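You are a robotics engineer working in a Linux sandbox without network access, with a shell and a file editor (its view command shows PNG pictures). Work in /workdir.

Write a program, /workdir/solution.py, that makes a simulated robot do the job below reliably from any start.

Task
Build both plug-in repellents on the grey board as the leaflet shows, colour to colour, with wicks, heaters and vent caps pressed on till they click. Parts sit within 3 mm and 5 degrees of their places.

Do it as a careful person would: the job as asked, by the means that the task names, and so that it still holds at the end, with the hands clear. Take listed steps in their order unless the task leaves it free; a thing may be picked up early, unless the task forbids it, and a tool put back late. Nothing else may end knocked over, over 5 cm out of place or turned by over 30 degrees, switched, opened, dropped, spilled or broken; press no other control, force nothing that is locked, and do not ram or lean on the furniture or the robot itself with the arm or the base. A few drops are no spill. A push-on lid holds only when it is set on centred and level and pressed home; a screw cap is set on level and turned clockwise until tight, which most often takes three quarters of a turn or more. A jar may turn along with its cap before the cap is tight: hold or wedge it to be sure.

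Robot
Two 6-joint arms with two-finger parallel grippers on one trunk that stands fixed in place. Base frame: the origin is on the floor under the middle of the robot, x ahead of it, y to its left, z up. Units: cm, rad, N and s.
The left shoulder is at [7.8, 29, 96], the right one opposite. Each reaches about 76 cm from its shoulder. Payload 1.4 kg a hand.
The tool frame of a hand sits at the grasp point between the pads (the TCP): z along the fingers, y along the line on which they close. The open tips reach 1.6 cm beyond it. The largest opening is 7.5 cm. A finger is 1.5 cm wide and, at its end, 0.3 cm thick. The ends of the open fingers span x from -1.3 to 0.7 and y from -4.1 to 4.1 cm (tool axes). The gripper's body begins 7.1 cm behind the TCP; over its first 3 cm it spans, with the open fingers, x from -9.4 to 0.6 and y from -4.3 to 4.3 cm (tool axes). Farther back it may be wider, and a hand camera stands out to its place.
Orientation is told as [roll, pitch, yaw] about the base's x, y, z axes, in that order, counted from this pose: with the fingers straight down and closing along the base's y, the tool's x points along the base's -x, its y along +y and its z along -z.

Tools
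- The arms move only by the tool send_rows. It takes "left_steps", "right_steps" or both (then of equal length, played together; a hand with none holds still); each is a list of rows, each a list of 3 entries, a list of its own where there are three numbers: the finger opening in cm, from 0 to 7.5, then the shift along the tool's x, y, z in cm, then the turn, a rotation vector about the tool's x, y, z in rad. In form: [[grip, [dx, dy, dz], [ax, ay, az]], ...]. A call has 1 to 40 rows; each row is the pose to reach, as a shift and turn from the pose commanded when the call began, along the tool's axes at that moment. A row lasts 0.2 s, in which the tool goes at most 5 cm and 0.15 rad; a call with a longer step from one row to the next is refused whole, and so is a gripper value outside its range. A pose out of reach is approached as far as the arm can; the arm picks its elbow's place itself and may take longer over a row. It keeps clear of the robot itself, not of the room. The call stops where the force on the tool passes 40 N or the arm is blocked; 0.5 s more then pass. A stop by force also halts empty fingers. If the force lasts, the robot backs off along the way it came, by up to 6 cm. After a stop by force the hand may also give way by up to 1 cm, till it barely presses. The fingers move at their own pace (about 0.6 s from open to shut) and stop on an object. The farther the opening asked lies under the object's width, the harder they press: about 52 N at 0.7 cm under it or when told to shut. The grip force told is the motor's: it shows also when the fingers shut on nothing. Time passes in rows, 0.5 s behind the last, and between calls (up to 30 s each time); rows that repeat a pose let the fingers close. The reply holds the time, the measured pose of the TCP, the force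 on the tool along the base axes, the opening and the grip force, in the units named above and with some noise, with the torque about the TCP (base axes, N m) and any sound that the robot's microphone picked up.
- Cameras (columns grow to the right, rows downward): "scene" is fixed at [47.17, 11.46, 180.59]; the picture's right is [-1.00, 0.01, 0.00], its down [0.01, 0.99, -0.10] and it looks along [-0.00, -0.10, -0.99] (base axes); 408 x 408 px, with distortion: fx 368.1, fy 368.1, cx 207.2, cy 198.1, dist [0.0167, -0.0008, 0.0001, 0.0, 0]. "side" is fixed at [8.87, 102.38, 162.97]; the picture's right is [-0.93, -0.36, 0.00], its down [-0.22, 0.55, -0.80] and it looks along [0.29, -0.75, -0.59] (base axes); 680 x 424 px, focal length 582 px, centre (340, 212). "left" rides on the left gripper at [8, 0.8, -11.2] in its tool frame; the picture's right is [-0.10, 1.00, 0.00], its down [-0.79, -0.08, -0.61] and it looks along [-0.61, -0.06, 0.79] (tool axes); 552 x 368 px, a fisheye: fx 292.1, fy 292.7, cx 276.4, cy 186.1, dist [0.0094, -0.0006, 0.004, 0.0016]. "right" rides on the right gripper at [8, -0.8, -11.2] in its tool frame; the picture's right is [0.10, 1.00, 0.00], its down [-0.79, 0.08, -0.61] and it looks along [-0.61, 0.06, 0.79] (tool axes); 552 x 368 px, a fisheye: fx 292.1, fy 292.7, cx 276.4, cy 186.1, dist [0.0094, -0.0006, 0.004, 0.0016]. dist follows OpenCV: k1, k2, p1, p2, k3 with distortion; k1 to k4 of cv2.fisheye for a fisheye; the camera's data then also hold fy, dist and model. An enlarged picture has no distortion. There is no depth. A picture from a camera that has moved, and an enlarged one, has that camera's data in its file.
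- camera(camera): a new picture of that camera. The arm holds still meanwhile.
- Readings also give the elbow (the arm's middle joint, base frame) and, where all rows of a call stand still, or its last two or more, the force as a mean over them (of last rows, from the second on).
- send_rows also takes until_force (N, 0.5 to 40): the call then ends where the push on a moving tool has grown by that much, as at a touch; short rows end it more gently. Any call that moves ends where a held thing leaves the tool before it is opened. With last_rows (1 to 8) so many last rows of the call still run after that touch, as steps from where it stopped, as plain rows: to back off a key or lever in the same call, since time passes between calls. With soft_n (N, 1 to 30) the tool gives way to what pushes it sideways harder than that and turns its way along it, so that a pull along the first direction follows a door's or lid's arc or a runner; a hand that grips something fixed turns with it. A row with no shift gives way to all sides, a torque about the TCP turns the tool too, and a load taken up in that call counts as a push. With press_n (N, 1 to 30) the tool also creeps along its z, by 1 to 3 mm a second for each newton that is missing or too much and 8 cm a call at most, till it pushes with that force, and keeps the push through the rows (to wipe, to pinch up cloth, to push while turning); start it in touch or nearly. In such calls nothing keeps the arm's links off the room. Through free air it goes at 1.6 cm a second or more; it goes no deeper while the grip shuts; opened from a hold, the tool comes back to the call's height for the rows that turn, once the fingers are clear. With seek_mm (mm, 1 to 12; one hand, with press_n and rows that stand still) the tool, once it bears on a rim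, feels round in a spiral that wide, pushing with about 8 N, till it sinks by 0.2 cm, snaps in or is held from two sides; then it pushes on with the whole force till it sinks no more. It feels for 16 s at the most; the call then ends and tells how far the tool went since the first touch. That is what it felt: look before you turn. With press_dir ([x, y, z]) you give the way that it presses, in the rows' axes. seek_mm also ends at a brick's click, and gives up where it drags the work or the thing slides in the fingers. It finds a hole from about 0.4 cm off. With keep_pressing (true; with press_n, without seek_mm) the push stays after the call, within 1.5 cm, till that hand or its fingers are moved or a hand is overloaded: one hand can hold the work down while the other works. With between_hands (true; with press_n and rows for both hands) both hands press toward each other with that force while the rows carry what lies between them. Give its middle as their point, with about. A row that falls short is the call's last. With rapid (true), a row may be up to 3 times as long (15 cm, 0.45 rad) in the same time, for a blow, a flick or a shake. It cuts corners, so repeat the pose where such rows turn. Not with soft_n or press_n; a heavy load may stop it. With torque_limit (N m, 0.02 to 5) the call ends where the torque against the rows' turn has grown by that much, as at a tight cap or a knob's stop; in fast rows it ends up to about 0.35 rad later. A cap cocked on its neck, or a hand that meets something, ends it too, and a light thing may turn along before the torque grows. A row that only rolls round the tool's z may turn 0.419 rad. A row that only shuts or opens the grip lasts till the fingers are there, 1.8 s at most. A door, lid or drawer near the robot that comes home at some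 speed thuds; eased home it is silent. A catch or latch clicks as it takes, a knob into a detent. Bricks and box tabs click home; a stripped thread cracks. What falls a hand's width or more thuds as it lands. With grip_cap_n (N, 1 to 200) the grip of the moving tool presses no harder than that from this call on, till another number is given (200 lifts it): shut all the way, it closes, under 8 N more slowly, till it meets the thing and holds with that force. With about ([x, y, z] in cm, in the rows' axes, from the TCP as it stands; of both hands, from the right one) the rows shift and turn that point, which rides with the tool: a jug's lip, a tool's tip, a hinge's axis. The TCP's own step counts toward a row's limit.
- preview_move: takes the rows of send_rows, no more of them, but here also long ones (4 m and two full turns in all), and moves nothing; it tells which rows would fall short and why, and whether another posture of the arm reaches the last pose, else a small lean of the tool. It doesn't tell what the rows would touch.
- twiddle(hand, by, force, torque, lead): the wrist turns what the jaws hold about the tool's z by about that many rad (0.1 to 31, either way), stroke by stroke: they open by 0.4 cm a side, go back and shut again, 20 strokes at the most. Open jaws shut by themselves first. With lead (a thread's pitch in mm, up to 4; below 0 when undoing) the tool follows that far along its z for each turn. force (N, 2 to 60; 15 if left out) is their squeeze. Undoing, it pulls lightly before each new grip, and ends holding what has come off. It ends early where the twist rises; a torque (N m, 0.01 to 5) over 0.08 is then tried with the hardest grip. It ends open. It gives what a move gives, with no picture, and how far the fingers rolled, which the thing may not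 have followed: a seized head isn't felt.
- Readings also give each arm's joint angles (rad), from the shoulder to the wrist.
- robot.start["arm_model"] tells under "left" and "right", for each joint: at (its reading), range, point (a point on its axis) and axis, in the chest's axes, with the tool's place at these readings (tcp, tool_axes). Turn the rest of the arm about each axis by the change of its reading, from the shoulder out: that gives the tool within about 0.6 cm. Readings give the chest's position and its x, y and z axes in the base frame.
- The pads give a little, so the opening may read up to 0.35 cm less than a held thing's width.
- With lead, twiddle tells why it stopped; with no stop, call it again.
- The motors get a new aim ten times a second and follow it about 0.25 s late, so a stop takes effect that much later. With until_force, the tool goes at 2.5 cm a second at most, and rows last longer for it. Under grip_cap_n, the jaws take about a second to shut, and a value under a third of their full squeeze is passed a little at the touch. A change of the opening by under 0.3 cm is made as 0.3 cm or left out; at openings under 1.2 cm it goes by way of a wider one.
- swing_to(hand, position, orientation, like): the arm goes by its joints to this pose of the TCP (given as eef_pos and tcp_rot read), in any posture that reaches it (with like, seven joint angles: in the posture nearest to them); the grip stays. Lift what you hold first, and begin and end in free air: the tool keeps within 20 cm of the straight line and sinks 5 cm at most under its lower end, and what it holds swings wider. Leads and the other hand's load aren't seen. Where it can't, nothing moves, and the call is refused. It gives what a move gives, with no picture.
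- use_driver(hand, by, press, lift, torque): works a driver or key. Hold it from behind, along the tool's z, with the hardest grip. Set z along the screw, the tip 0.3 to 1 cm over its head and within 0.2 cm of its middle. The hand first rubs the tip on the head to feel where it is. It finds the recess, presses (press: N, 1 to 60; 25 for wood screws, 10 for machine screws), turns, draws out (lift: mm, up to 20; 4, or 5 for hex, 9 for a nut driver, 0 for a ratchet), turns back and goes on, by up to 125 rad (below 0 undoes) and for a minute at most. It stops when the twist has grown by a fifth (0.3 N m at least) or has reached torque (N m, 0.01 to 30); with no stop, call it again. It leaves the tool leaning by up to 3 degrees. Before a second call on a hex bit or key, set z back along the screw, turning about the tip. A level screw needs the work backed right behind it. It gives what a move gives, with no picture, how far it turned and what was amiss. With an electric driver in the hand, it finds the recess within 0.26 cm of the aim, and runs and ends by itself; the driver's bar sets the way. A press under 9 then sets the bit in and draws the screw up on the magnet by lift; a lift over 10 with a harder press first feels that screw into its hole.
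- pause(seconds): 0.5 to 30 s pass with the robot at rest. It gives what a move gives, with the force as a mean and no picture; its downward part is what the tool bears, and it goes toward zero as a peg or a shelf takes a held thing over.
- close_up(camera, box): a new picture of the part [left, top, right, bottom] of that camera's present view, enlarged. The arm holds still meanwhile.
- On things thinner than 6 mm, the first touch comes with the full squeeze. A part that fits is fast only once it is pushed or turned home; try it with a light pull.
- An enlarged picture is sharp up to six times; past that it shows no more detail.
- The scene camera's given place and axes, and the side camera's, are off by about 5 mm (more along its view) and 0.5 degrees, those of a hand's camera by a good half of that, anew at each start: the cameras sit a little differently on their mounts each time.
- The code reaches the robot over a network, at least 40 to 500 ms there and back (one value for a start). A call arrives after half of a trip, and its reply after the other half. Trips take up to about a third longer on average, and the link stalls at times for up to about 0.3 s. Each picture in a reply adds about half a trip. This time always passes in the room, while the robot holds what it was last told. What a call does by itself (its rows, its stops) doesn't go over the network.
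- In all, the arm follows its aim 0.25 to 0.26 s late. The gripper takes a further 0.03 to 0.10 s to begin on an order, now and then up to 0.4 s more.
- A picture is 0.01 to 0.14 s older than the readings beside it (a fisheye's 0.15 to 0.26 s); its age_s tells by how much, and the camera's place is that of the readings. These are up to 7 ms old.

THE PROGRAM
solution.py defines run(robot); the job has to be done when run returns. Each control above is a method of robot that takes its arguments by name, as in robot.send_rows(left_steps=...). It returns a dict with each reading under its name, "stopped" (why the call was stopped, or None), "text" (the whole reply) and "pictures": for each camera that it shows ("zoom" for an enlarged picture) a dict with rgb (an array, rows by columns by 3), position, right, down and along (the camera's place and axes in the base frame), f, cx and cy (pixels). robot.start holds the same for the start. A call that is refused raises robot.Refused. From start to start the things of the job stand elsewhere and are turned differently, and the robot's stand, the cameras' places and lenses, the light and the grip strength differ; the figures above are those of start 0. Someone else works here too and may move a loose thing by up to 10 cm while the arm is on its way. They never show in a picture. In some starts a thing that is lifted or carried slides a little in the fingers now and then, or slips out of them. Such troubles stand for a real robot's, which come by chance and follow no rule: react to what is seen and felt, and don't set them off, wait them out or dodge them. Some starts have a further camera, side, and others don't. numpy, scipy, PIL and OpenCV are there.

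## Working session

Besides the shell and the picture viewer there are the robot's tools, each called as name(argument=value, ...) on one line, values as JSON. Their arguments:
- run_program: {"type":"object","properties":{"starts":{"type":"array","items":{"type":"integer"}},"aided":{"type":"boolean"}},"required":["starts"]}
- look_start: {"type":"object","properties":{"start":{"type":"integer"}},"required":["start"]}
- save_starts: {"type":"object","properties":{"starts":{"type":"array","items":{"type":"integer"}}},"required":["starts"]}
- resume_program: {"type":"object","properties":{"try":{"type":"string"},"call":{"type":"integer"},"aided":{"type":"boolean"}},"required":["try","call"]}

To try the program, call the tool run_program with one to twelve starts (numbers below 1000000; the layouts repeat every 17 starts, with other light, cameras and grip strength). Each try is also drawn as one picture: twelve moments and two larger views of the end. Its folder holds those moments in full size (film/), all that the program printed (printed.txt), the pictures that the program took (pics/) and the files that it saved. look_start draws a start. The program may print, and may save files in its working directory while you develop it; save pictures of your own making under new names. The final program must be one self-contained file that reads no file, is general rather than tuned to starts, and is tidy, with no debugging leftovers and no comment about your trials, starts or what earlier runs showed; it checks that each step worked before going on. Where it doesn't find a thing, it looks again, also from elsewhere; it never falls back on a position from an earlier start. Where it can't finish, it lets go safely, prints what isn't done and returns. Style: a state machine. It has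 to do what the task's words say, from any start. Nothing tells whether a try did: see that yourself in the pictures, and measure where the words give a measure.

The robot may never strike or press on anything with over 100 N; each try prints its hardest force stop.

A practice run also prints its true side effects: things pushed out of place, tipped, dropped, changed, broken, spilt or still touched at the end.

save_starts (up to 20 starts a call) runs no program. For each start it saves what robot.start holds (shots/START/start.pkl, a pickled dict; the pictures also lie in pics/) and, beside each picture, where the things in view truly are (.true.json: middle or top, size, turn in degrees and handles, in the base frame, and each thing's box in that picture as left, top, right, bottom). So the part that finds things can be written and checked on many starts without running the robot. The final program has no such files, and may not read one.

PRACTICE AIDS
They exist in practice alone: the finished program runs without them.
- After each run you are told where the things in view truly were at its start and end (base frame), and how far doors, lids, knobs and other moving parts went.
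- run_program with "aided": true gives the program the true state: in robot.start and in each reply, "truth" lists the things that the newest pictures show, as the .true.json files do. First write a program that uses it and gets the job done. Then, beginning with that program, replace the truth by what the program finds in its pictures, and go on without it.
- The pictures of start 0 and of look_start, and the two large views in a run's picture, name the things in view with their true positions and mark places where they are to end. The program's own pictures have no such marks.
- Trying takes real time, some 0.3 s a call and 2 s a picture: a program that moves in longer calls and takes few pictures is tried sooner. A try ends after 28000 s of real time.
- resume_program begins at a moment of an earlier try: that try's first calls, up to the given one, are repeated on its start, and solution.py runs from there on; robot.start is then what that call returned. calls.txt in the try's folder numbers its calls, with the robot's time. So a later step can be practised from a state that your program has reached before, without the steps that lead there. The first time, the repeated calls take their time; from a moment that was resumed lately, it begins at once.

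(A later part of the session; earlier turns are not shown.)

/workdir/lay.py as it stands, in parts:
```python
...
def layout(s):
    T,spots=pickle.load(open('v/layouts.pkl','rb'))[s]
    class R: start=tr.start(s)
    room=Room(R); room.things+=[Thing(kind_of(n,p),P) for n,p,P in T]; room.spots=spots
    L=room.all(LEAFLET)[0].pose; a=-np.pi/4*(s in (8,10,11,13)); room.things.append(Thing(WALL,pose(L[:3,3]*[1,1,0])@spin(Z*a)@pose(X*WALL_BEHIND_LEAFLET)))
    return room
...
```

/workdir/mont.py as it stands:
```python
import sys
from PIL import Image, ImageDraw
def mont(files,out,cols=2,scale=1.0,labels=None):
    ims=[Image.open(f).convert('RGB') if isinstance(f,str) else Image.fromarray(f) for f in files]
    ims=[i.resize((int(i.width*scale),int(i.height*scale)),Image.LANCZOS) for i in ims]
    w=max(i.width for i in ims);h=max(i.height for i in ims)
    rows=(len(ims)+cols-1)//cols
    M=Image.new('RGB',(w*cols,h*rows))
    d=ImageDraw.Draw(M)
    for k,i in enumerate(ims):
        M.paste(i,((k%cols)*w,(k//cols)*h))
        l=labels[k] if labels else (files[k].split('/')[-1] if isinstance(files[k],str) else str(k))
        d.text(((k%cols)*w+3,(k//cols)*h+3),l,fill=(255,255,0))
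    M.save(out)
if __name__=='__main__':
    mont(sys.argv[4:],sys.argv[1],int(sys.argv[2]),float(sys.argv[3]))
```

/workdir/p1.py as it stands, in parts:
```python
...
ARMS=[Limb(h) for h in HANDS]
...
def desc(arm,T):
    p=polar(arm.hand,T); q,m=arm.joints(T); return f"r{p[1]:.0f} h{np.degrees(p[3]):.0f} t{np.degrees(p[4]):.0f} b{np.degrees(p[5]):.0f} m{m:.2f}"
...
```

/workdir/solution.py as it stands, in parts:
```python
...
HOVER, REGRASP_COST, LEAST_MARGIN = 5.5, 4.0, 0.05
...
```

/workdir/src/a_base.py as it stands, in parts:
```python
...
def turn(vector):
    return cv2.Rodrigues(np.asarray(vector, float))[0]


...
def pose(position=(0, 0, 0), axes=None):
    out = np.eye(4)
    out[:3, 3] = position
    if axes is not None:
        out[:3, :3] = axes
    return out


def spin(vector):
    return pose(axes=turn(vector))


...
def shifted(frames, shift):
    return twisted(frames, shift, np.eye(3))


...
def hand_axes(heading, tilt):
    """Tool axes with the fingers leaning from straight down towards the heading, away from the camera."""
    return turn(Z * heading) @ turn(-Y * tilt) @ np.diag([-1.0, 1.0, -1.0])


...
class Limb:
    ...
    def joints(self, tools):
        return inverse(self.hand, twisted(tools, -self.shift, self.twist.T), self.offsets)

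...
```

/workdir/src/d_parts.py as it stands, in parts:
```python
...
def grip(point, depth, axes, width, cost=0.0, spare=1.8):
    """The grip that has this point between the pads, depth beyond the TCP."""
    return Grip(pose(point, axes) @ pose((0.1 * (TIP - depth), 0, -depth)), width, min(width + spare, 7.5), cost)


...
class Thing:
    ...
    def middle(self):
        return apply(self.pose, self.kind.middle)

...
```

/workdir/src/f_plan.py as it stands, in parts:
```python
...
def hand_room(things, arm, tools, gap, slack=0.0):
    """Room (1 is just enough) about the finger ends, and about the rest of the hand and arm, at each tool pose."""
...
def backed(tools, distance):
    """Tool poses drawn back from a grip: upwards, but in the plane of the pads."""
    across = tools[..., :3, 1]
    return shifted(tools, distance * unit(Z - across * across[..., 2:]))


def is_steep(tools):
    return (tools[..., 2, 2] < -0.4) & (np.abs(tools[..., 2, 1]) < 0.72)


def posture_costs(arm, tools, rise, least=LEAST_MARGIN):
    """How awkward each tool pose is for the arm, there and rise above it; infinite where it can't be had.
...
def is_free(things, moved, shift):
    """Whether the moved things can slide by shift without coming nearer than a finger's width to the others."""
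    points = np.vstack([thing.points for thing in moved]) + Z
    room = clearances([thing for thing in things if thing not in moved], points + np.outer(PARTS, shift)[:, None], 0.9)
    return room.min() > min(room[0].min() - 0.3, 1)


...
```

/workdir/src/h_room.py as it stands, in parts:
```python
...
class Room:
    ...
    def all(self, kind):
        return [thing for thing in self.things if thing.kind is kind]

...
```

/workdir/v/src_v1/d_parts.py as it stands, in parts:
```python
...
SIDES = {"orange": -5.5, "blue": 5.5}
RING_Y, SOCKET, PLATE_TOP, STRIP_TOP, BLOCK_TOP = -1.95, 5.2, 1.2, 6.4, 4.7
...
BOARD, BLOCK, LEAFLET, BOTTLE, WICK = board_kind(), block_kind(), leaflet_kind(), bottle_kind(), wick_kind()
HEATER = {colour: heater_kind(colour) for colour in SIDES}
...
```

```bash
cd /workdir && cat h_dev.py lay.py p1.py p5.py p3.py x6.py
```

```text
import pickle, time, os, io
np.set_printoptions(precision=2, suppress=True, linewidth=200)
T0 = time.time()
DEV = dict(n=0, calls=0, clock=0.0, fits=[], job=None, snaps={}, rec=None)
KINDS = [BOARD, BLOCK, LEAFLET, BOTTLE, WICK, ROBOT, *HEATER.values(), *CAP.values(), WALL]
class Pk(pickle.Pickler):
    def persistent_id(s, o):
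        if isinstance(o, Rec): return 'robot'
        if DEV['rec'] and o is DEV['rec'].Refused: return 'refused'
        if isinstance(o, type) and globals().get(o.__name__) is o and o.__module__.startswith(('<', '__main')): return ('cls', o.__name__)
        if isinstance(o, Kind) and any(o is k for k in KINDS): return KINDS.index(o)
        if isinstance(o, dict) and 'rgb' in o and DEV['rec']:
            for k, v in DEV['rec'].start['pictures'].items():
                if v is o: return ('pic', k)
class Upk(pickle.Unpickler):
    def persistent_load(s, i): return DEV['rec'] if i == 'robot' else DEV['rec'].Refused if i == 'refused' else (globals()[i[1]] if i[0] == 'cls' else dict(DEV['lens'][i[1]])) if isinstance(i, tuple) else KINDS[i]
    def find_class(s, m, n): return globals()[n] if n in globals() and m not in ('numpy', 'builtins', 'collections') and not m.startswith('numpy') else super().find_class(m, n)
def note(*a):
    line = f"[{DEV['calls']} {DEV['clock']:.0f}s {time.time() - T0:.0f}] " + " ".join(str(x) for x in a)
    open('notes.txt', 'a').write(line + "\n")
    if a[0] == 'state' and DEV['job'] is not None:
        b = io.BytesIO()
        try: Pk(b).dump(DEV['job']); DEV['snaps'][DEV['calls']] = (a[1], b.getvalue())
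        except Exception as e: print('snap failed', e)
def keep(view, bodies, others, tag):
    im = np.ascontiguousarray(view.rgb.clip(0, 255).astype(np.uint8))
    DEV['n'] += 1; job = DEV['job']
    DEV['fits'].append(dict(n=DEV['n'], tag=tag, jpg=cv2.imencode('.png', im)[1], camera=view.camera.copy(), f=view.f, centre=view.centre, frame=bodies[0][1],
        things=[(t.kind.name, t.kind.paints, t.pose.copy()) for t in job.room.things[1:]], tool=job.arm.tool, gap=job.arm.opening, part=job.room.things.index(job.part)-1 if job.part in job.room.things else None))
    for s, T in bodies:
        e = Edges(view, s, T, others)
        if not len(e): continue
        o, f = find_edges(view, e, 3)
        for p, oo, ff in zip(e.pixels, o, f):
            cv2.circle(im, tuple((p * 16).astype(int)), 16, (0, 255, 0) if (abs(oo) < 1.5 and ff > 0.3) else (255, 0, 0), -1, cv2.LINE_AA, 4)
    cv2.imwrite(f"fit{DEV['calls']:03d}_{DEV['n']:03d}_{tag}.jpg", im[..., ::-1])
class Rec:
    def __init__(s, r): s.r = r; s.start = r.start; s.Refused = r.Refused
    def __getattr__(s, n):
        def f(**k):
            o = getattr(s.r, n)(**k)
            DEV['calls'] += 1
            DEV['clock'] = o.get('clock', DEV['clock'])
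            if n not in ('camera', 'close_up', 'preview_move'):
                for h in HANDS:
                    if h + '_steps' in k or n == 'pause':
                        rows = k.get(h + '_steps', [[0, [0] * 3, [0] * 3]])
                        extra = {a: b for a, b in o.items() if not a.startswith(('left_', 'right_', 'chest', 'left joints', 'right joints')) and a not in ('text', 'clock', 'pictures') and b is not None}
                        open('log.txt', 'a').write(f"[{DEV['calls']} {DEV['clock']:.1f}] {h[0]} n{len(rows)} g{rows[-1][0]:.1f} {np.array(rows[-1][1])} {np.array(rows[-1][2])} { {a: np.round(b, 2).tolist() for a, b in k.items() if 'steps' not in a} } -> "
                            f"{np.array(o[h + '_eef_pos'])} q{np.array(o[h + '_joint angles'])} F{np.array(o.get(h + '_mean force', o[h + '_wrist_force']))} gap {o[h + '_finger_gap']} {o[h + '_grip_force']} {extra}\n")
            if o.get('heard'): note('  HEARD', o['heard'])
            return o
        return f
def restore(robot, folder, call):
    rec = DEV['rec'] = Rec(robot)
    data = pickle.load(open(f'/workdir/runs/{folder}/snaps.pkl', 'rb')); DEV['lens'] = data['lens']
    state, blob = data['snaps'][call]; DEV['calls'] = call
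    DEV['job'] = Upk(io.BytesIO(blob)).load()
    return DEV['job'], state
def run(robot):
    try:
        if RESUME:
            job, state = restore(robot, *RESUME)
            if 'experiment' in globals(): experiment(job, state)
            else: job.run(getattr(job, state))
        else:
            DEV['rec'] = Rec(robot); DEV['lens'] = robot.start['pictures']
            job = DEV['job'] = Job(DEV['rec'])
            if 'experiment' in globals(): experiment(job, None)
            else: job.run(job.survey)
    finally:
        pickle.dump(DEV['fits'], open('fits.pkl', 'wb')); pickle.dump(dict(snaps=DEV['snaps'], lens=DEV.get('lens')), open('snaps.pkl', 'wb'))
from dv import *
def make():
    out={}
    for s in range(17):
        k=[0,1,36,3,4,5,6,7,8,9,10,45,12,13,14,15,16][s]
        T=from_truth(tr.truth(k)); T=[t for t in T if t.kind is not BLOCK]
        T+=[Thing(BLOCK,t.pose@inv(HEATER_ON_BLOCK)) for t in T if t.kind.name=='heater']
        if not any(t.kind is LEAFLET for t in T):
            P=Paints(View(tr.start(k)['pictures']['scene'])); T.append(Thing(LEAFLET,P.search(LEAFLET,LEAFLET.rests,[t for t in T if t.kind is BOARD])[0][1]))
        for t in T:
            if t.kind is WICK:
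                sc=np.zeros(4)
                for j in range(s,1100,17):
                    if os.path.exists(f'shots/{j}'):
                        for c in ('scene','side'):
                            if c in tr.start(j)['pictures']:
                                P=Paints(View(tr.start(j)['pictures'][c])); sc+=[max(P.match(WICK,[turned_about(t.pose,WICK.middle,a*np.pi/2)],2.0,[o for o in T if o is not t])[0]-0.4,0) for a in range(4)]
                print('   wick',t.middle,sc)
                if sc.argmax()%2 and sc.max()>0.2: t.pose=turned_about(t.pose,WICK.middle,sc.argmax()*np.pi/2); print('   TURNED')
        spots=grid(*[np.arange(low, high, 2.5) for low, high in WORK_AREA.T]).reshape(-1,2); ok=np.zeros(len(spots),bool)
        for j in range(s,1100,17):
            if os.path.exists(f'shots/{j}'):
                for c in ('scene','side'):
                    if c in tr.start(j)['pictures']: ok|=Paints(View(tr.start(j)['pictures'][c])).bare(spots,5.5)
        out[s]=([(t.kind.name,t.kind.paints,t.pose) for t in T],spots[ok]); print(s,len(T),ok.sum())
    pickle.dump(out,open('v/layouts.pkl','wb'))
def kind_of(n,p): return dict(board=BOARD,block=BLOCK,leaflet=LEAFLET,bottle=BOTTLE,wick=WICK).get(n) or (HEATER if n=='heater' else CAP)[p[0]]
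def layout(s):
    T,spots=pickle.load(open('v/layouts.pkl','rb'))[s]
    class R: start=tr.start(s)
    room=Room(R); room.things+=[Thing(kind_of(n,p),P) for n,p,P in T]; room.spots=spots
    L=room.all(LEAFLET)[0].pose; a=-np.pi/4*(s in (8,10,11,13)); room.things.append(Thing(WALL,pose(L[:3,3]*[1,1,0])@spin(Z*a)@pose(X*WALL_BEHIND_LEAFLET)))
    return room
if __name__=='__main__': make()
from lay import *
ARMS=[Limb(h) for h in HANDS]
def polar(hand, tool):
    x, y, _ = tool[:3, 3] - BASE[hand]
    bank, pitch, heading = Rotation.from_matrix(tool[:3, :3] @ np.diag([-1.0, 1.0, -1.0])).as_euler("xyz")
    bearing = math.atan2(y, x)
    return np.array([bearing, math.hypot(x, y), tool[2, 3], math.remainder(heading - bearing, 2 * np.pi), -pitch, bank])
def desc(arm,T):
    p=polar(arm.hand,T); q,m=arm.joints(T); return f"r{p[1]:.0f} h{np.degrees(p[3]):.0f} t{np.degrees(p[4]):.0f} b{np.degrees(p[5]):.0f} m{m:.2f}"
if __name__=='__main__':
  only=os.environ.get('ONLY')
  for s in [int(a) for a in sys.argv[1:]]:
    room=layout(s); board=room.all(BOARD)[0]; print('layout',s)
    for name,kinds in STEPS.items():
        done=[]
        for n in range(2):
            seats={c:board.pose@pose((SIDES[c],RING_Y,SEATS[name].height)) for c in SIDES if c not in done}
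            opts=[(plan_move(room.things,ARMS,p,seats[c],room.rests(p)),p,c) for c in seats for p in room.all(kinds[c]) if p not in done]
            opts=[(m.cost if m else 1e3,m,p,c) for m,p,c in opts]
            _,m,part,colour=min(opts,key=lambda o:1.01*o[0]+min([k for k,_,p,c in opts if p is not o[2] and c!=o[3]],default=0))
            done+=[part,colour]; seat=seats[colour]
            line=f'  {name} {colour[0]}:'; cost=m.cost if m else 99
            for k in range(4):
                t0=time.time(); m=plan_move(room.things,ARMS,part,seat,room.rests(part))
                if m is None or m.awkwardness>8 and k==0:
                    line+=f' NONE r{min(np.linalg.norm((part.middle-b)[:2]) for b in BASE.values()):.0f}'; cost=99
                    d=plan_drag(room.things,ARMS,part,room.overhang)
                    if d is None and m is None: break
                    if d is None or m and d.cost>m.awkwardness: continue
                    line+=f' drag c{d.cost:.1f} {d.moved[0].kind.name} {desc(d.arm,d.tool)} q{d.arm.joints(d.tool)[0].round(2)} {d.shift.round(1)} {time.time()-t0:.0f}s'
                    for t in d.moved: t.pose=shifted(t.pose,d.shift)
                    continue
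                a,b=m.start@m.grip.tool,m.goal@m.grip.tool
                w=plan_way([t for t in room.things if t is not part],m.arm,m.arm.joints(shifted(a,Z*HOVER))[0],m.arm.joints(shifted(b,Z*(SEATS[name].clear if m.seated else HOVER)))[0],m.grip.width,apply(inv(m.grip.tool),part.kind.cloud))
                line+=f' [{m.arm.hand[0]} c{m.cost:.1f} w{m.grip.width} {desc(m.arm,a)} > {desc(m.arm,b)} way {"NONE" if w is None else len(way_through(m.arm.hand,w))}]'
                if w is None: cost=99
                part.pose=m.goal
                if m.seated: break
            part.pose=seat
            if name!='bottle':
                h,T=plan_press(room.things,ARMS,part,m and m.arm); line+=' press '+(f'{h.hand[0]} {desc(h,T)}' if h else 'NONE')
                if not h: cost=99
            if not only or cost>float(only): print(line,flush=True)
from p1 import *
for s in (8,10,11,13):
    room=layout(s); B=room.board
    for b,c in zip(room.all(BOTTLE),SIDES): b.pose=B.pose@pose((SIDES[c],RING_Y,PLATE_TOP))
    if s!=11: room.things=[t for t in room.things if t.kind.name not in ('heater','wick')]
    for p in (room.all(WICK) if s==11 else room.all(CAP['orange'])):
      for dx in (0,0.6):
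        p.pose=shifted(p.pose,X*dx)
        m=plan_move(room.things,ARMS,p,B.pose@pose((-5.5,RING_Y,SEATS[p.kind.name].height)),room.rests(p))
        t0=time.time(); d=plan_drag(room.things,ARMS,p,room.overhang)
        if d:
            end=d.arm.joints(backed(d.tool,HOVER) if s==11 else backed(shifted(d.tool,2.5*Z),2.5))[0]; w=plan_way(room.things,d.arm,tucked(end[0]),end,7.5 if s==11 else 2.8)
        print(s,p.kind.name,p.middle.round(1),m and round(m.awkwardness,1),d and (d.arm.hand,d.moved[0].kind.name,float(round(d.cost,1)),desc(d.arm,d.tool),d.arm.joints(d.tool)[0].round(2),d.shift.round(1),w is not None),'%.1fs'%(time.time()-t0))
from p1 import *
def diag(room,part,top=6):
    kind=part.kind; frame=part.pose; grips=kind.grips
    level = -math.atan2(frame[2, 0], frame[2, 1]) + np.pi / 2 if abs(frame[2, 2]) < 0.7 else 0.0
    frames = np.array([frame @ spin(Z * (level + angle)) for angle in (np.radians(np.arange(0, 360, 10)) if kind.turned else [0.0])])
    tools = frames[:, None] @ np.array([row.tool for row in grips]); rows=[]
    for arm in ARMS:
        c=np.where(is_steep(tools),posture_costs(arm,tools,HOVER),np.inf)
        for i,j in np.argwhere(np.isfinite(c)):
            T=tools[i,j]; way=np.stack([backed(T,p*HOVER) for p in (0,0.25,0.6,1)]); cloud=hand_cloud(round(grips[j].gap,1),OUTWARD[arm.hand]); size=np.linalg.norm(cloud*[1,0,1],axis=1)
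            r=clearances(room.things,placed(way,cloud),0.06+0.07*size); l=clearances(room.things,arm_points(arm.hand,arm.joints(way)[0]),5.0)
            e,h=r[:,size<3.5].min(),r[:,size>=3.5].min(); k=np.unravel_index(r.argmin(),r.shape); p=placed(way,cloud)[k]
            who=min([(t.distance(p[None])[0],t.kind.name) for t in room.things]+[(p[2]-74,'table')])[1]
            rows.append((min(e,h,l.min()**3),f'{arm.hand[0]} w{grips[j].width} c{c[i,j]:.1f} {desc(arm,T)} ends {e:.2f} hand {h:.2f} ({who} {cloud[k[1]].round(1)}) link {5*l.min():.1f}'))
    print(kind.name,part.middle.round(1),'axis',part.pose[:3,2].round(2),len(rows))
    for w in sorted({g.width for g in grips}):
        for r in [r for r in sorted(rows,key=lambda r:-r[0]) if f'w{w} ' in r[1]][:top]: print('   ',r[1])
if __name__=='__main__':
  for s in (5,8,11):
    room=layout(s); print('layout',s)
    for t in room.things[1:]: 
        if s==11: print('  ',t.kind.name,t.middle.round(1))
    B=room.board
    for b,c in zip(room.all(BOTTLE),SIDES): b.pose=B.pose@pose((SIDES[c],RING_Y,PLATE_TOP))
    for w in room.all(WICK):
        if s==11 or np.linalg.norm(w.middle[:2]-[6,30])>57 and w.middle[1]>0: diag(room,w,3)
def experiment(job, state):
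    state = job.survey
    def steps(state, until):
        while state and not until(state):
            note("state", state.__name__)
            try: state = state()
            except job.failures as t:
                note("TROUBLE", t); job.effort += 2; state = job.recover if job.effort < 10 else None
        return state
    steps(state, lambda s: s.__name__ == 'choose')
    far = lambda p: min(np.linalg.norm((p.middle - b)[:2]) for b in BASE.values())
    if max(far(w) for w in job.room.all(WICK)) > 69:
        steps(job.choose, lambda s: len(job.built) == 2 and s.__name__ == 'choose')
        parts = sorted(job.room.all(WICK), key=far)[::-1]
    else: parts = job.room.all(CAP['orange'])
    for p in parts:
        job.part, job.move, job.place = p, None, (p.kind.name, 'orange')
        steps(job.drag, lambda s: s.__name__ == 'choose')
        note('after', [(t.kind.name, t.middle) for t in job.room.all(p.kind)])
    job.finish()
```

```bash
cd /workdir && cat dv.py tr.py | head -70; ls runs; ls runs/023_start28 | head -50; python3 p3.py 2>&1 | tail -40
```

```text
import sys,pickle,time,glob,os
for f in sorted(glob.glob('/workdir/src/*.py')): exec(compile(open(f).read(),f,'exec'))
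from mont import mont
def note(*a): pass
def keep(*a): pass
import tr
np.set_printoptions(precision=3,suppress=True,linewidth=170)
def draw(view,bodies,others=(),k=1,img=None,col=(0,255,0)):
    im=np.ascontiguousarray(view.rgb.clip(0,255).astype(np.uint8)) if img is None else img
    if img is None and k!=1: im=cv2.resize(im,None,fx=k,fy=k,interpolation=cv2.INTER_CUBIC)
    for s,T in bodies:
        e=Edges(view,s,T,others)
        if not len(e): continue
        o,f=find_edges(view,e,3)
        for p,oo,ff in zip(e.pixels,o,f):
            c=col if (abs(oo)<1.5 and ff>0.3) else (255,0,0)
            cv2.circle(im,tuple((((p+0.5)*k-0.5)*16).astype(int)),14,c,-1,cv2.LINE_AA,4)
    return im
def yawp(x,y,z,deg): return pose((x,y,z),turn(Z*np.radians(deg)))
def from_truth(ths):
    out=[]
    for t in ths:
        n=t['name']; x,y,z=t['centre']; P=yawp(x,y,74,t.get('yaw',0)); c='orange' if 'orange' in n else 'blue'
        if n=='repellent board': out.append(Thing(BOARD,P))
        elif n=='parts block': out.append(Thing(BLOCK,P))
        elif n=='refill bottle': out.append(Thing(BOTTLE,P))
        elif n=='wick plug': out.append(Thing(WICK,P@spin(Z*np.pi)@WICK.rests[0]))
        elif 'heater' in n: out.append(Thing(HEATER[c],P@pose((0,-2.2,4.7))))
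        elif 'vent cap' in n: out.append(Thing(CAP[c],P))
        elif n=='leaflet' and y>-40: out.append(Thing(LEAFLET,P@pose((0,-9.65,0))@LEAFLET.rests[0]))
    return out
import json,glob,pickle
def truth(s):
    out={}
    for f in glob.glob(f'/workdir/shots/{s}/pics/*.true.json'):
        for th in json.load(open(f))['things']:
            if 'size' in th: out[(th['name'],tuple(th['centre']))]=th
    return list(out.values())
def start(s): return pickle.load(open(f'/workdir/shots/{s}/start.pkl','rb'))
002_start0
003_start10
004_start0
006_start1
006_start18
006_start35
007_start1
008_start1
008_start18
009_start102
009_start103
009_start104
009_start109
009_start110
009_start112
010_start1
010_start2
011_start2
012_start1
013_start1
013_start18
013_start35
013_start52
014_start2
015_start2
016_start4
016_start6
017_start4
017_start6
018_start4
018_start6
019_start17
019_start25
020_start20
020_start22
021_start26
021_start27
021_start30
021_start42
022_start30
023_start28
023_start44
023_start47
023_start59
calls.txt
film
film.png
fit017_001_bottle.jpg
fit019_002_bottle.jpg
fit025_003_board.jpg
fit025_004_bottle.jpg
fit027_005_board.jpg
fit027_006_bottle.jpg
fit029_007_board.jpg
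fit029_008_bottle.jpg
fit033_009_board.jpg
fit033_010_bottle.jpg
fit038_011_bottle.jpg
fit040_012_bottle.jpg
fit046_013_board.jpg
fit046_014_bottle.jpg
fit048_015_board.jpg
fit048_016_bottle.jpg
fit050_017_board.jpg
fit050_018_bottle.jpg
fit055_019_board.jpg
fit055_020_bottle.jpg
fit059_021_wick.jpg
fit059_022_wick.jpg
fit065_023_wick.jpg
fit065_024_wick.jpg
fit067_025_wick.jpg
fits.pkl
log.txt
notes.txt
pics
printed.txt
snaps.pkl
solution.py
    l w2.3 c1.6 r59 h107 t-18 b-11 m0.15 ends -0.09 hand 4.55 (table [-0.6  2.3  1.6]) link 16.2
    l w2.3 c1.2 r59 h105 t-26 b-11 m0.18 ends -0.30 hand 2.81 (table [-0.6  2.3  1.6]) link 14.8
layout 8
wick [64.6 12.7 75.2] axis [0.95 0.33 0.  ] 55
    l w0.7 c0.5 r58 h42 t26 b-11 m0.31 ends 1.93 hand 1.87 (board [ 10.5  -0.1 -12.4]) link 14.9
    l w0.7 c1.0 r58 h44 t18 b-21 m0.30 ends 1.29 hand 2.58 (table [0.6 1.1 1.6]) link 16.8
    l w0.7 c0.8 r58 h47 t25 b-22 m0.56 ends 1.02 hand 1.49 (table [0.6 1.1 1.6]) link 15.3
    l w1.3 c1.4 r61 h-56 t55 b0 m0.17 ends 1.17 hand 0.51 (wick [ 10.3   2.1 -12.6]) link 11.2
    l w2.3 c0.6 r61 h35 t41 b-0 m0.24 ends 1.57 hand 1.38 (bottle [  7.4  -0.3 -12. ]) link 12.4
    l w2.3 c0.5 r61 h35 t49 b-0 m0.46 ends 1.58 hand 0.71 (board [  9.1  -0.1 -10.7]) link 10.5
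    l w2.3 c0.7 r61 h42 t33 b-12 m0.24 ends -0.54 hand 2.24 (table [0.6 2.3 1.6]) link 15.0
layout 11
   board [49.8 13.5 77.2]
   bottle [71.1 29.4 76.7]
   bottle [ 47.  -23.2  76.7]
   wick [77.5 21.2 75.2]
   heater [69.7 17.4 79.7]
   cap [72.3 39.2 74.8]
   wick [26.9  3.3 75.2]
   heater [38.5 -3.1 79.7]
   cap [ 30.2 -11.2  74.8]
   leaflet [68.5 -4.8 87.3]
   block [67.6 19.9 76.4]
   block [35.9 -1.2 76.4]
   wall [ 83.9 -20.2 100. ]
wick [77.5 21.2 75.2] axis [ 0.69 -0.72  0.  ] 6
    l w0.7 c3.1 r69 h-64 t35 b38 m0.11 ends -1.09 hand -2.24 (block [ 0.6 -4.3 -6.4]) link 8.4
    l w0.7 c2.2 r69 h-70 t41 b41 m0.25 ends -1.19 hand -2.29 (block [ 0.6 -4.3 -6.4]) link 8.9
    l w0.7 c3.7 r69 h-64 t25 b45 m0.12 ends -5.33 hand -3.46 (heater [ 0.6 -2.4 -3. ]) link 6.9
    l w2.3 c4.8 r72 h-75 t35 b52 m0.08 ends -5.68 hand -4.41 (table [ 0.6 -2.3  1.6]) link 5.1
wick [26.9  3.3 75.2] axis [-0.75 -0.66  0.  ] 671
    l w0.7 c1.1 r35 h-76 t18 b-21 m0.48 ends 0.94 hand 1.06 (block [ 0.6  1.  -3. ]) link 9.2
    l w0.7 c1.1 r35 h-79 t11 b-20 m0.47 ends 1.61 hand 0.90 (robot [-10.   -4.3  -6.4]) link 10.9
    l w0.7 c5.4 r35 h-77 t10 b-30 m0.20 ends 0.82 hand 2.23 (table [0.6 1.1 1.6]) link 9.5
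    r w1.3 c0.2 r38 h73 t10 b0 m0.82 ends 0.76 hand 0.38 (robot [-10.    4.3  -6.4]) link 11.9
    r w1.3 c0.2 r38 h73 t5 b0 m0.86 ends 1.17 hand -0.25 (robot [-10.    4.3  -6.4]) link 11.0
    l w1.3 c0.0 r33 h5 t20 b0 m0.80 ends -0.18 hand -0.60 (robot [ 10.5  -0.1 -12.4]) link 11.2
    l w2.3 c1.0 r34 h-89 t-11 b-20 m0.43 ends -2.74 hand -0.94 (block [0.6 2.  1.6]) link 8.3
    l w2.3 c0.4 r34 h-83 t-11 b10 m0.82 ends -2.90 hand -2.20 (block [0.6 2.  1.6]) link 5.5
    l w2.3 c0.2 r34 h-85 t-19 b-0 m0.86 ends -2.93 hand -2.28 (block [0.6 2.3 1.6]) link 4.8
```

```bash
cd /workdir && ls shots/45/pics shots/11/pics; python3 mont.py v/l11.png 2 2 shots/11/pics/000_scene.png shots/45/pics/000_scene.png
```

```text
shots/11/pics:
000_left.json
000_left.png
000_left.true.json
000_right.json
000_right.png
000_right.true.json
000_scene.json
000_scene.png
000_scene.true.json
000_side.json
000_side.png
000_side.true.json

shots/45/pics:
000_left.json
000_left.png
000_left.true.json
000_right.json
000_right.png
000_right.true.json
000_scene.json
000_scene.png
000_scene.true.json
000_side.json
000_side.png
000_side.true.json
```

View /workdir/v/l11.png

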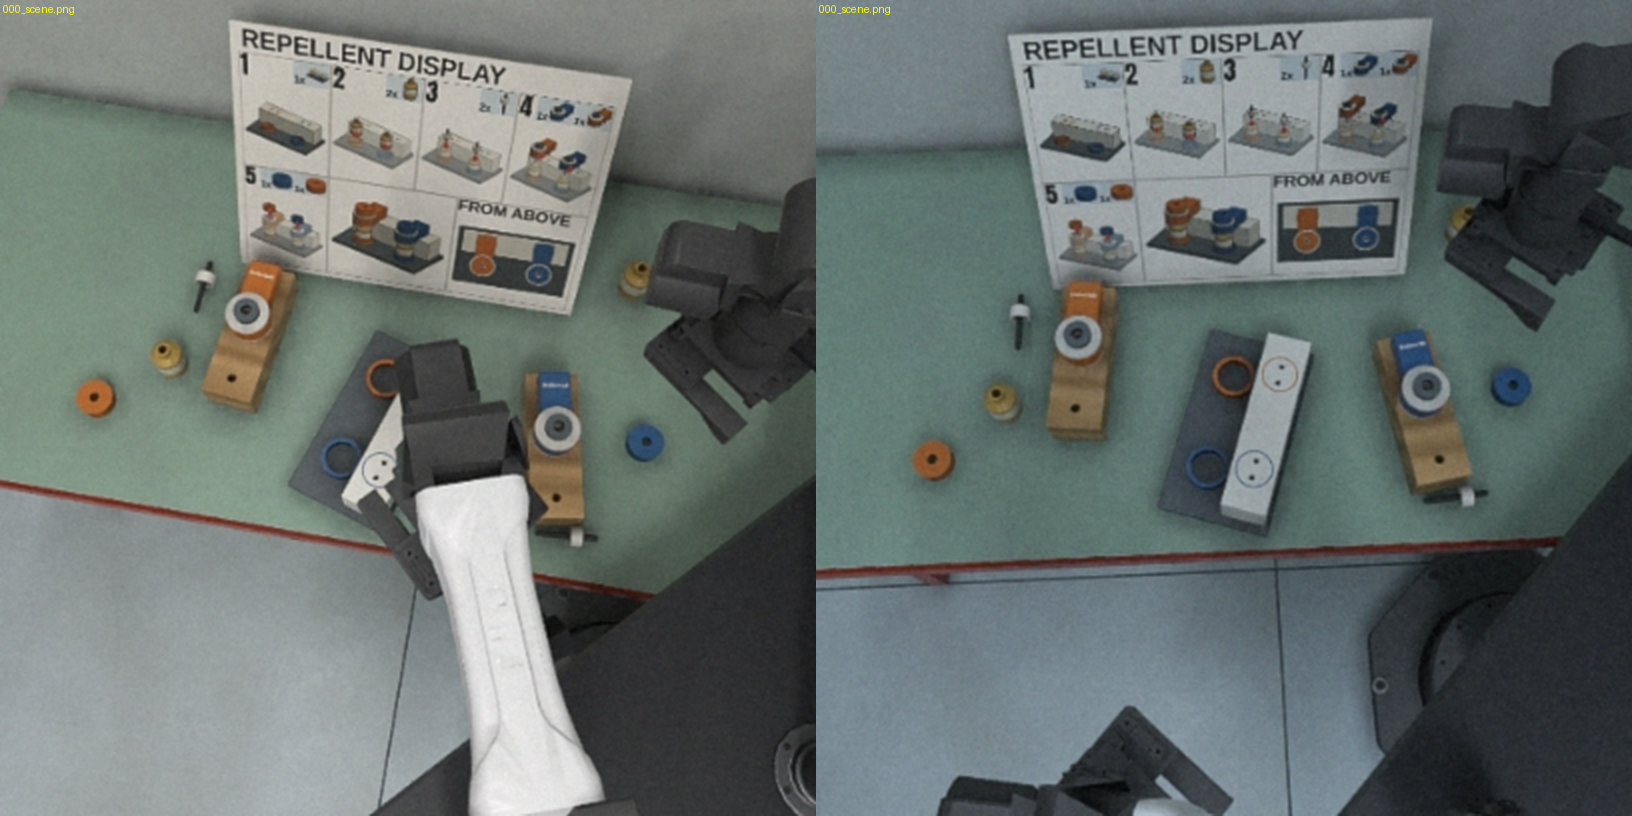

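```bash
cd /workdir && cat > p7.py <<'E'
from p1 import *
room=layout(11); B=room.board
for b,c in zip(room.all(BOTTLE),SIDES): b.pose=B.pose@pose((SIDES[c],RING_Y,PLATE_TOP))
w=max(room.all(WICK),key=lambda t:t.middle[0]); blk=max(room.all(BLOCK),key=lambda t:t.middle[0]); H=room.all(HEATER['orange'])[0]
print(blk.pose[:3,:2].T, w.pose[:3,2])
arm=ARMS[0]
frame=w.pose; level=-math.atan2(frame[2,0],frame[2,1])+np.pi/2
for L,ang in [(0,0)]+[(L,a) for L in (3.2,4.0,6.0) for a in (90,135,180,225)]:
    s=L*blk.pose[:3,:3]@turn(Z*np.radians(ang))@X
    if s@blk.pose[:3,0]*np.sign((blk.middle-w.middle)@blk.pose[:3,0])<0: s=-s
    T=[Thing(t.kind,shifted(t.pose,s)) if t in (blk,H) else t for t in room.things]
    rows=[]
    keys=list(itertools.product((0.4,0.7),np.arange(40,66,2.),np.arange(-40,41,2.5),(1,-1)))
    tools=np.array([frame@spin(Z*(level+np.radians(sp)+(np.pi if k<0 else 0)))@grip(Z*z,1.2,hand_axes(0,np.radians(90+p)),0.7,2,1.0).tool for z,p,sp,k in keys])
    ok=is_steep(tools); q,m=arm.joints(tools)
    pc=posture_costs(arm,tools,HOVER,-0.1); ok&=np.isfinite(pc)
    idx=np.flatnonzero(ok); way=np.stack([backed(tools[idx],p*HOVER) for p in (0,.25,.6,1)],1); e,h=(r.min(-1) for r in hand_room(T,arm,way,1.7))
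    sc=np.minimum(np.minimum(e/0.75,h),m[idx]/0.1)
    print(L,s.round(1),is_free(room.things,[blk,H],s),len(idx))
    for i in np.argsort(-sc)[:3]: print('    ',[float(x) for x in keys[idx[i]]],desc(arm,tools[idx[i]]),'e%.2f h%.2f'%(e[i],h[i]),q[idx[i]].round(2))
E
python3 p7.py
```

```text
[[-0.766 -0.643  0.   ]
 [ 0.643 -0.766  0.   ]] [ 0.695 -0.719  0.   ]
0 [0. 0. 0.] True 158
     [0.4, 54.0, 10.0, -1.0] r69 h-55 t53 b17 m-0.03 e1.41 h-0.31 [0.01 1.61 0.24 0.46 0.54 0.65]
     [0.7, 54.0, 10.0, -1.0] r69 h-54 t53 b17 m-0.05 e1.41 h-0.27 [0.   1.61 0.24 0.46 0.54 0.65]
     [0.4, 48.0, 15.0, -1.0] r69 h-57 t46 b22 m-0.05 e0.98 h-0.48 [-0.03  1.59  0.24  0.52  0.41  0.72]
3.2 [-2.1  2.5 -0. ] True 158
     [0.4, 54.0, 10.0, -1.0] r69 h-55 t53 b17 m-0.03 e1.41 h-0.31 [0.01 1.61 0.24 0.46 0.54 0.65]
     [0.7, 54.0, 10.0, -1.0] r69 h-54 t53 b17 m-0.05 e1.41 h-0.27 [0.   1.61 0.24 0.46 0.54 0.65]
     [0.7, 54.0, 12.5, -1.0] r69 h-57 t52 b21 m0.00 e1.18 h-0.53 [-0.01  1.58  0.32  0.39  0.51  0.67]
3.2 [-3.2  0.3 -0. ] True 158
     [0.4, 52.0, 17.5, -1.0] r69 h-62 t49 b27 m0.09 e0.74 h1.02 [-0.02  1.43  0.61  0.23  0.44  0.73]
     [0.4, 50.0, 20.0, -1.0] r69 h-63 t46 b30 m0.10 e0.54 h1.49 [-0.04  1.42  0.64  0.22  0.38  0.75]
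     [0.7, 50.0, 20.0, -1.0] r69 h-63 t46 b30 m0.08 e0.54 h1.49 [-0.04  1.44  0.6   0.24  0.38  0.75]
3.2 [-2.5 -2.1 -0. ] True 158
     [0.4, 52.0, 17.5, -1.0] r69 h-62 t49 b27 m0.09 e0.74 h1.02 [-0.02  1.43  0.61  0.23  0.44  0.73]
     [0.4, 50.0, 20.0, -1.0] r69 h-63 t46 b30 m0.10 e0.54 h1.49 [-0.04  1.42  0.64  0.22  0.38  0.75]
     [0.7, 50.0, 20.0, -1.0] r69 h-63 t46 b30 m0.08 e0.54 h1.49 [-0.04  1.44  0.6   0.24  0.38  0.75]
3.2 [-0.3 -3.2 -0. ] False 158
     [0.4, 52.0, 17.5, -1.0] r69 h-62 t49 b27 m0.09 e0.74 h1.02 [-0.02  1.43  0.61  0.23  0.44  0.73]
     [0.4, 50.0, 20.0, -1.0] r69 h-63 t46 b30 m0.10 e0.54 h1.49 [-0.04  1.42  0.64  0.22  0.38  0.75]
     [0.7, 50.0, 20.0, -1.0] r69 h-63 t46 b30 m0.08 e0.54 h1.49 [-0.04  1.44  0.6   0.24  0.38  0.75]
4.0 [-2.6  3.1 -0. ] True 158
     [0.4, 54.0, 10.0, -1.0] r69 h-55 t53 b17 m-0.03 e1.41 h-0.31 [0.01 1.61 0.24 0.46 0.54 0.65]
     [0.7, 54.0, 10.0, -1.0] r69 h-54 t53 b17 m-0.05 e1.41 h-0.27 [0.   1.61 0.24 0.46 0.54 0.65]
     [0.4, 54.0, 12.5, -1.0] r69 h-58 t52 b21 m0.02 e1.18 h-0.57 [-0.    1.52  0.44  0.34  0.52  0.68]
4.0 [-4.   0.3 -0. ] True 158
     [0.4, 52.0, 17.5, -1.0] r69 h-62 t49 b27 m0.09 e0.74 h1.02 [-0.02  1.43  0.61  0.23  0.44  0.73]
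     [0.4, 50.0, 20.0, -1.0] r69 h-63 t46 b30 m0.10 e0.54 h1.49 [-0.04  1.42  0.64  0.22  0.38  0.75]
     [0.7, 50.0, 20.0, -1.0] r69 h-63 t46 b30 m0.08 e0.54 h1.49 [-0.04  1.44  0.6   0.24  0.38  0.75]
4.0 [-3.1 -2.6 -0. ] True 158
     [0.4, 52.0, 17.5, -1.0] r69 h-62 t49 b27 m0.09 e0.74 h1.02 [-0.02  1.43  0.61  0.23  0.44  0.73]
     [0.4, 50.0, 20.0, -1.0] r69 h-63 t46 b30 m0.10 e0.54 h1.49 [-0.04  1.42  0.64  0.22  0.38  0.75]
     [0.7, 50.0, 20.0, -1.0] r69 h-63 t46 b30 m0.08 e0.54 h1.49 [-0.04  1.44  0.6   0.24  0.38  0.75]
4.0 [-0.3 -4.  -0. ] False 158
     [0.4, 52.0, 17.5, -1.0] r69 h-62 t49 b27 m0.09 e0.74 h1.02 [-0.02  1.43  0.61  0.23  0.44  0.73]
     [0.4, 50.0, 20.0, -1.0] r69 h-63 t46 b30 m0.10 e0.54 h1.49 [-0.04  1.42  0.64  0.22  0.38  0.75]
     [0.7, 50.0, 20.0, -1.0] r69 h-63 t46 b30 m0.08 e0.54 h1.49 [-0.04  1.44  0.6   0.24  0.38  0.75]
6.0 [ 3.9 -4.6  0. ] False 158
     [0.4, 52.0, 17.5, -1.0] r69 h-62 t49 b27 m0.09 e0.74 h1.02 [-0.02  1.43  0.61  0.23  0.44  0.73]
     [0.4, 50.0, 20.0, -1.0] r69 h-63 t46 b30 m0.10 e0.54 h1.00 [-0.04  1.42  0.64  0.22  0.38  0.75]
     [0.4, 52.0, 20.0, -1.0] r69 h-65 t48 b31 m0.14 e0.53 h1.02 [-0.03  1.4   0.71  0.15  0.41  0.75]
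6.0 [-6.   0.5 -0. ] True 158
     [0.4, 52.0, 17.5, -1.0] r69 h-62 t49 b27 m0.09 e0.74 h1.02 [-0.02  1.43  0.61  0.23  0.44  0.73]
     [0.4, 50.0, 20.0, -1.0] r69 h-63 t46 b30 m0.10 e0.54 h1.49 [-0.04  1.42  0.64  0.22  0.38  0.75]
     [0.7, 50.0, 20.0, -1.0] r69 h-63 t46 b30 m0.08 e0.54 h1.49 [-0.04  1.44  0.6   0.24  0.38  0.75]
6.0 [-4.6 -3.9 -0. ] True 158
     [0.4, 52.0, 17.5, -1.0] r69 h-62 t49 b27 m0.09 e0.74 h1.02 [-0.02  1.43  0.61  0.23  0.44  0.73]
     [0.4, 50.0, 20.0, -1.0] r69 h-63 t46 b30 m0.10 e0.54 h1.49 [-0.04  1.42  0.64  0.22  0.38  0.75]
     [0.7, 50.0, 20.0, -1.0] r69 h-63 t46 b30 m0.08 e0.54 h1.49 [-0.04  1.44  0.6   0.24  0.38  0.75]
6.0 [-0.5 -6.  -0. ] False 158
     [0.4, 52.0, 17.5, -1.0] r69 h-62 t49 b27 m0.09 e0.74 h1.02 [-0.02  1.43  0.61  0.23  0.44  0.73]
     [0.4, 50.0, 20.0, -1.0] r69 h-63 t46 b30 m0.10 e0.54 h1.49 [-0.04  1.42  0.64  0.22  0.38  0.75]
     [0.7, 50.0, 20.0, -1.0] r69 h-63 t46 b30 m0.08 e0.54 h1.49 [-0.04  1.44  0.6   0.24  0.38  0.75]
```

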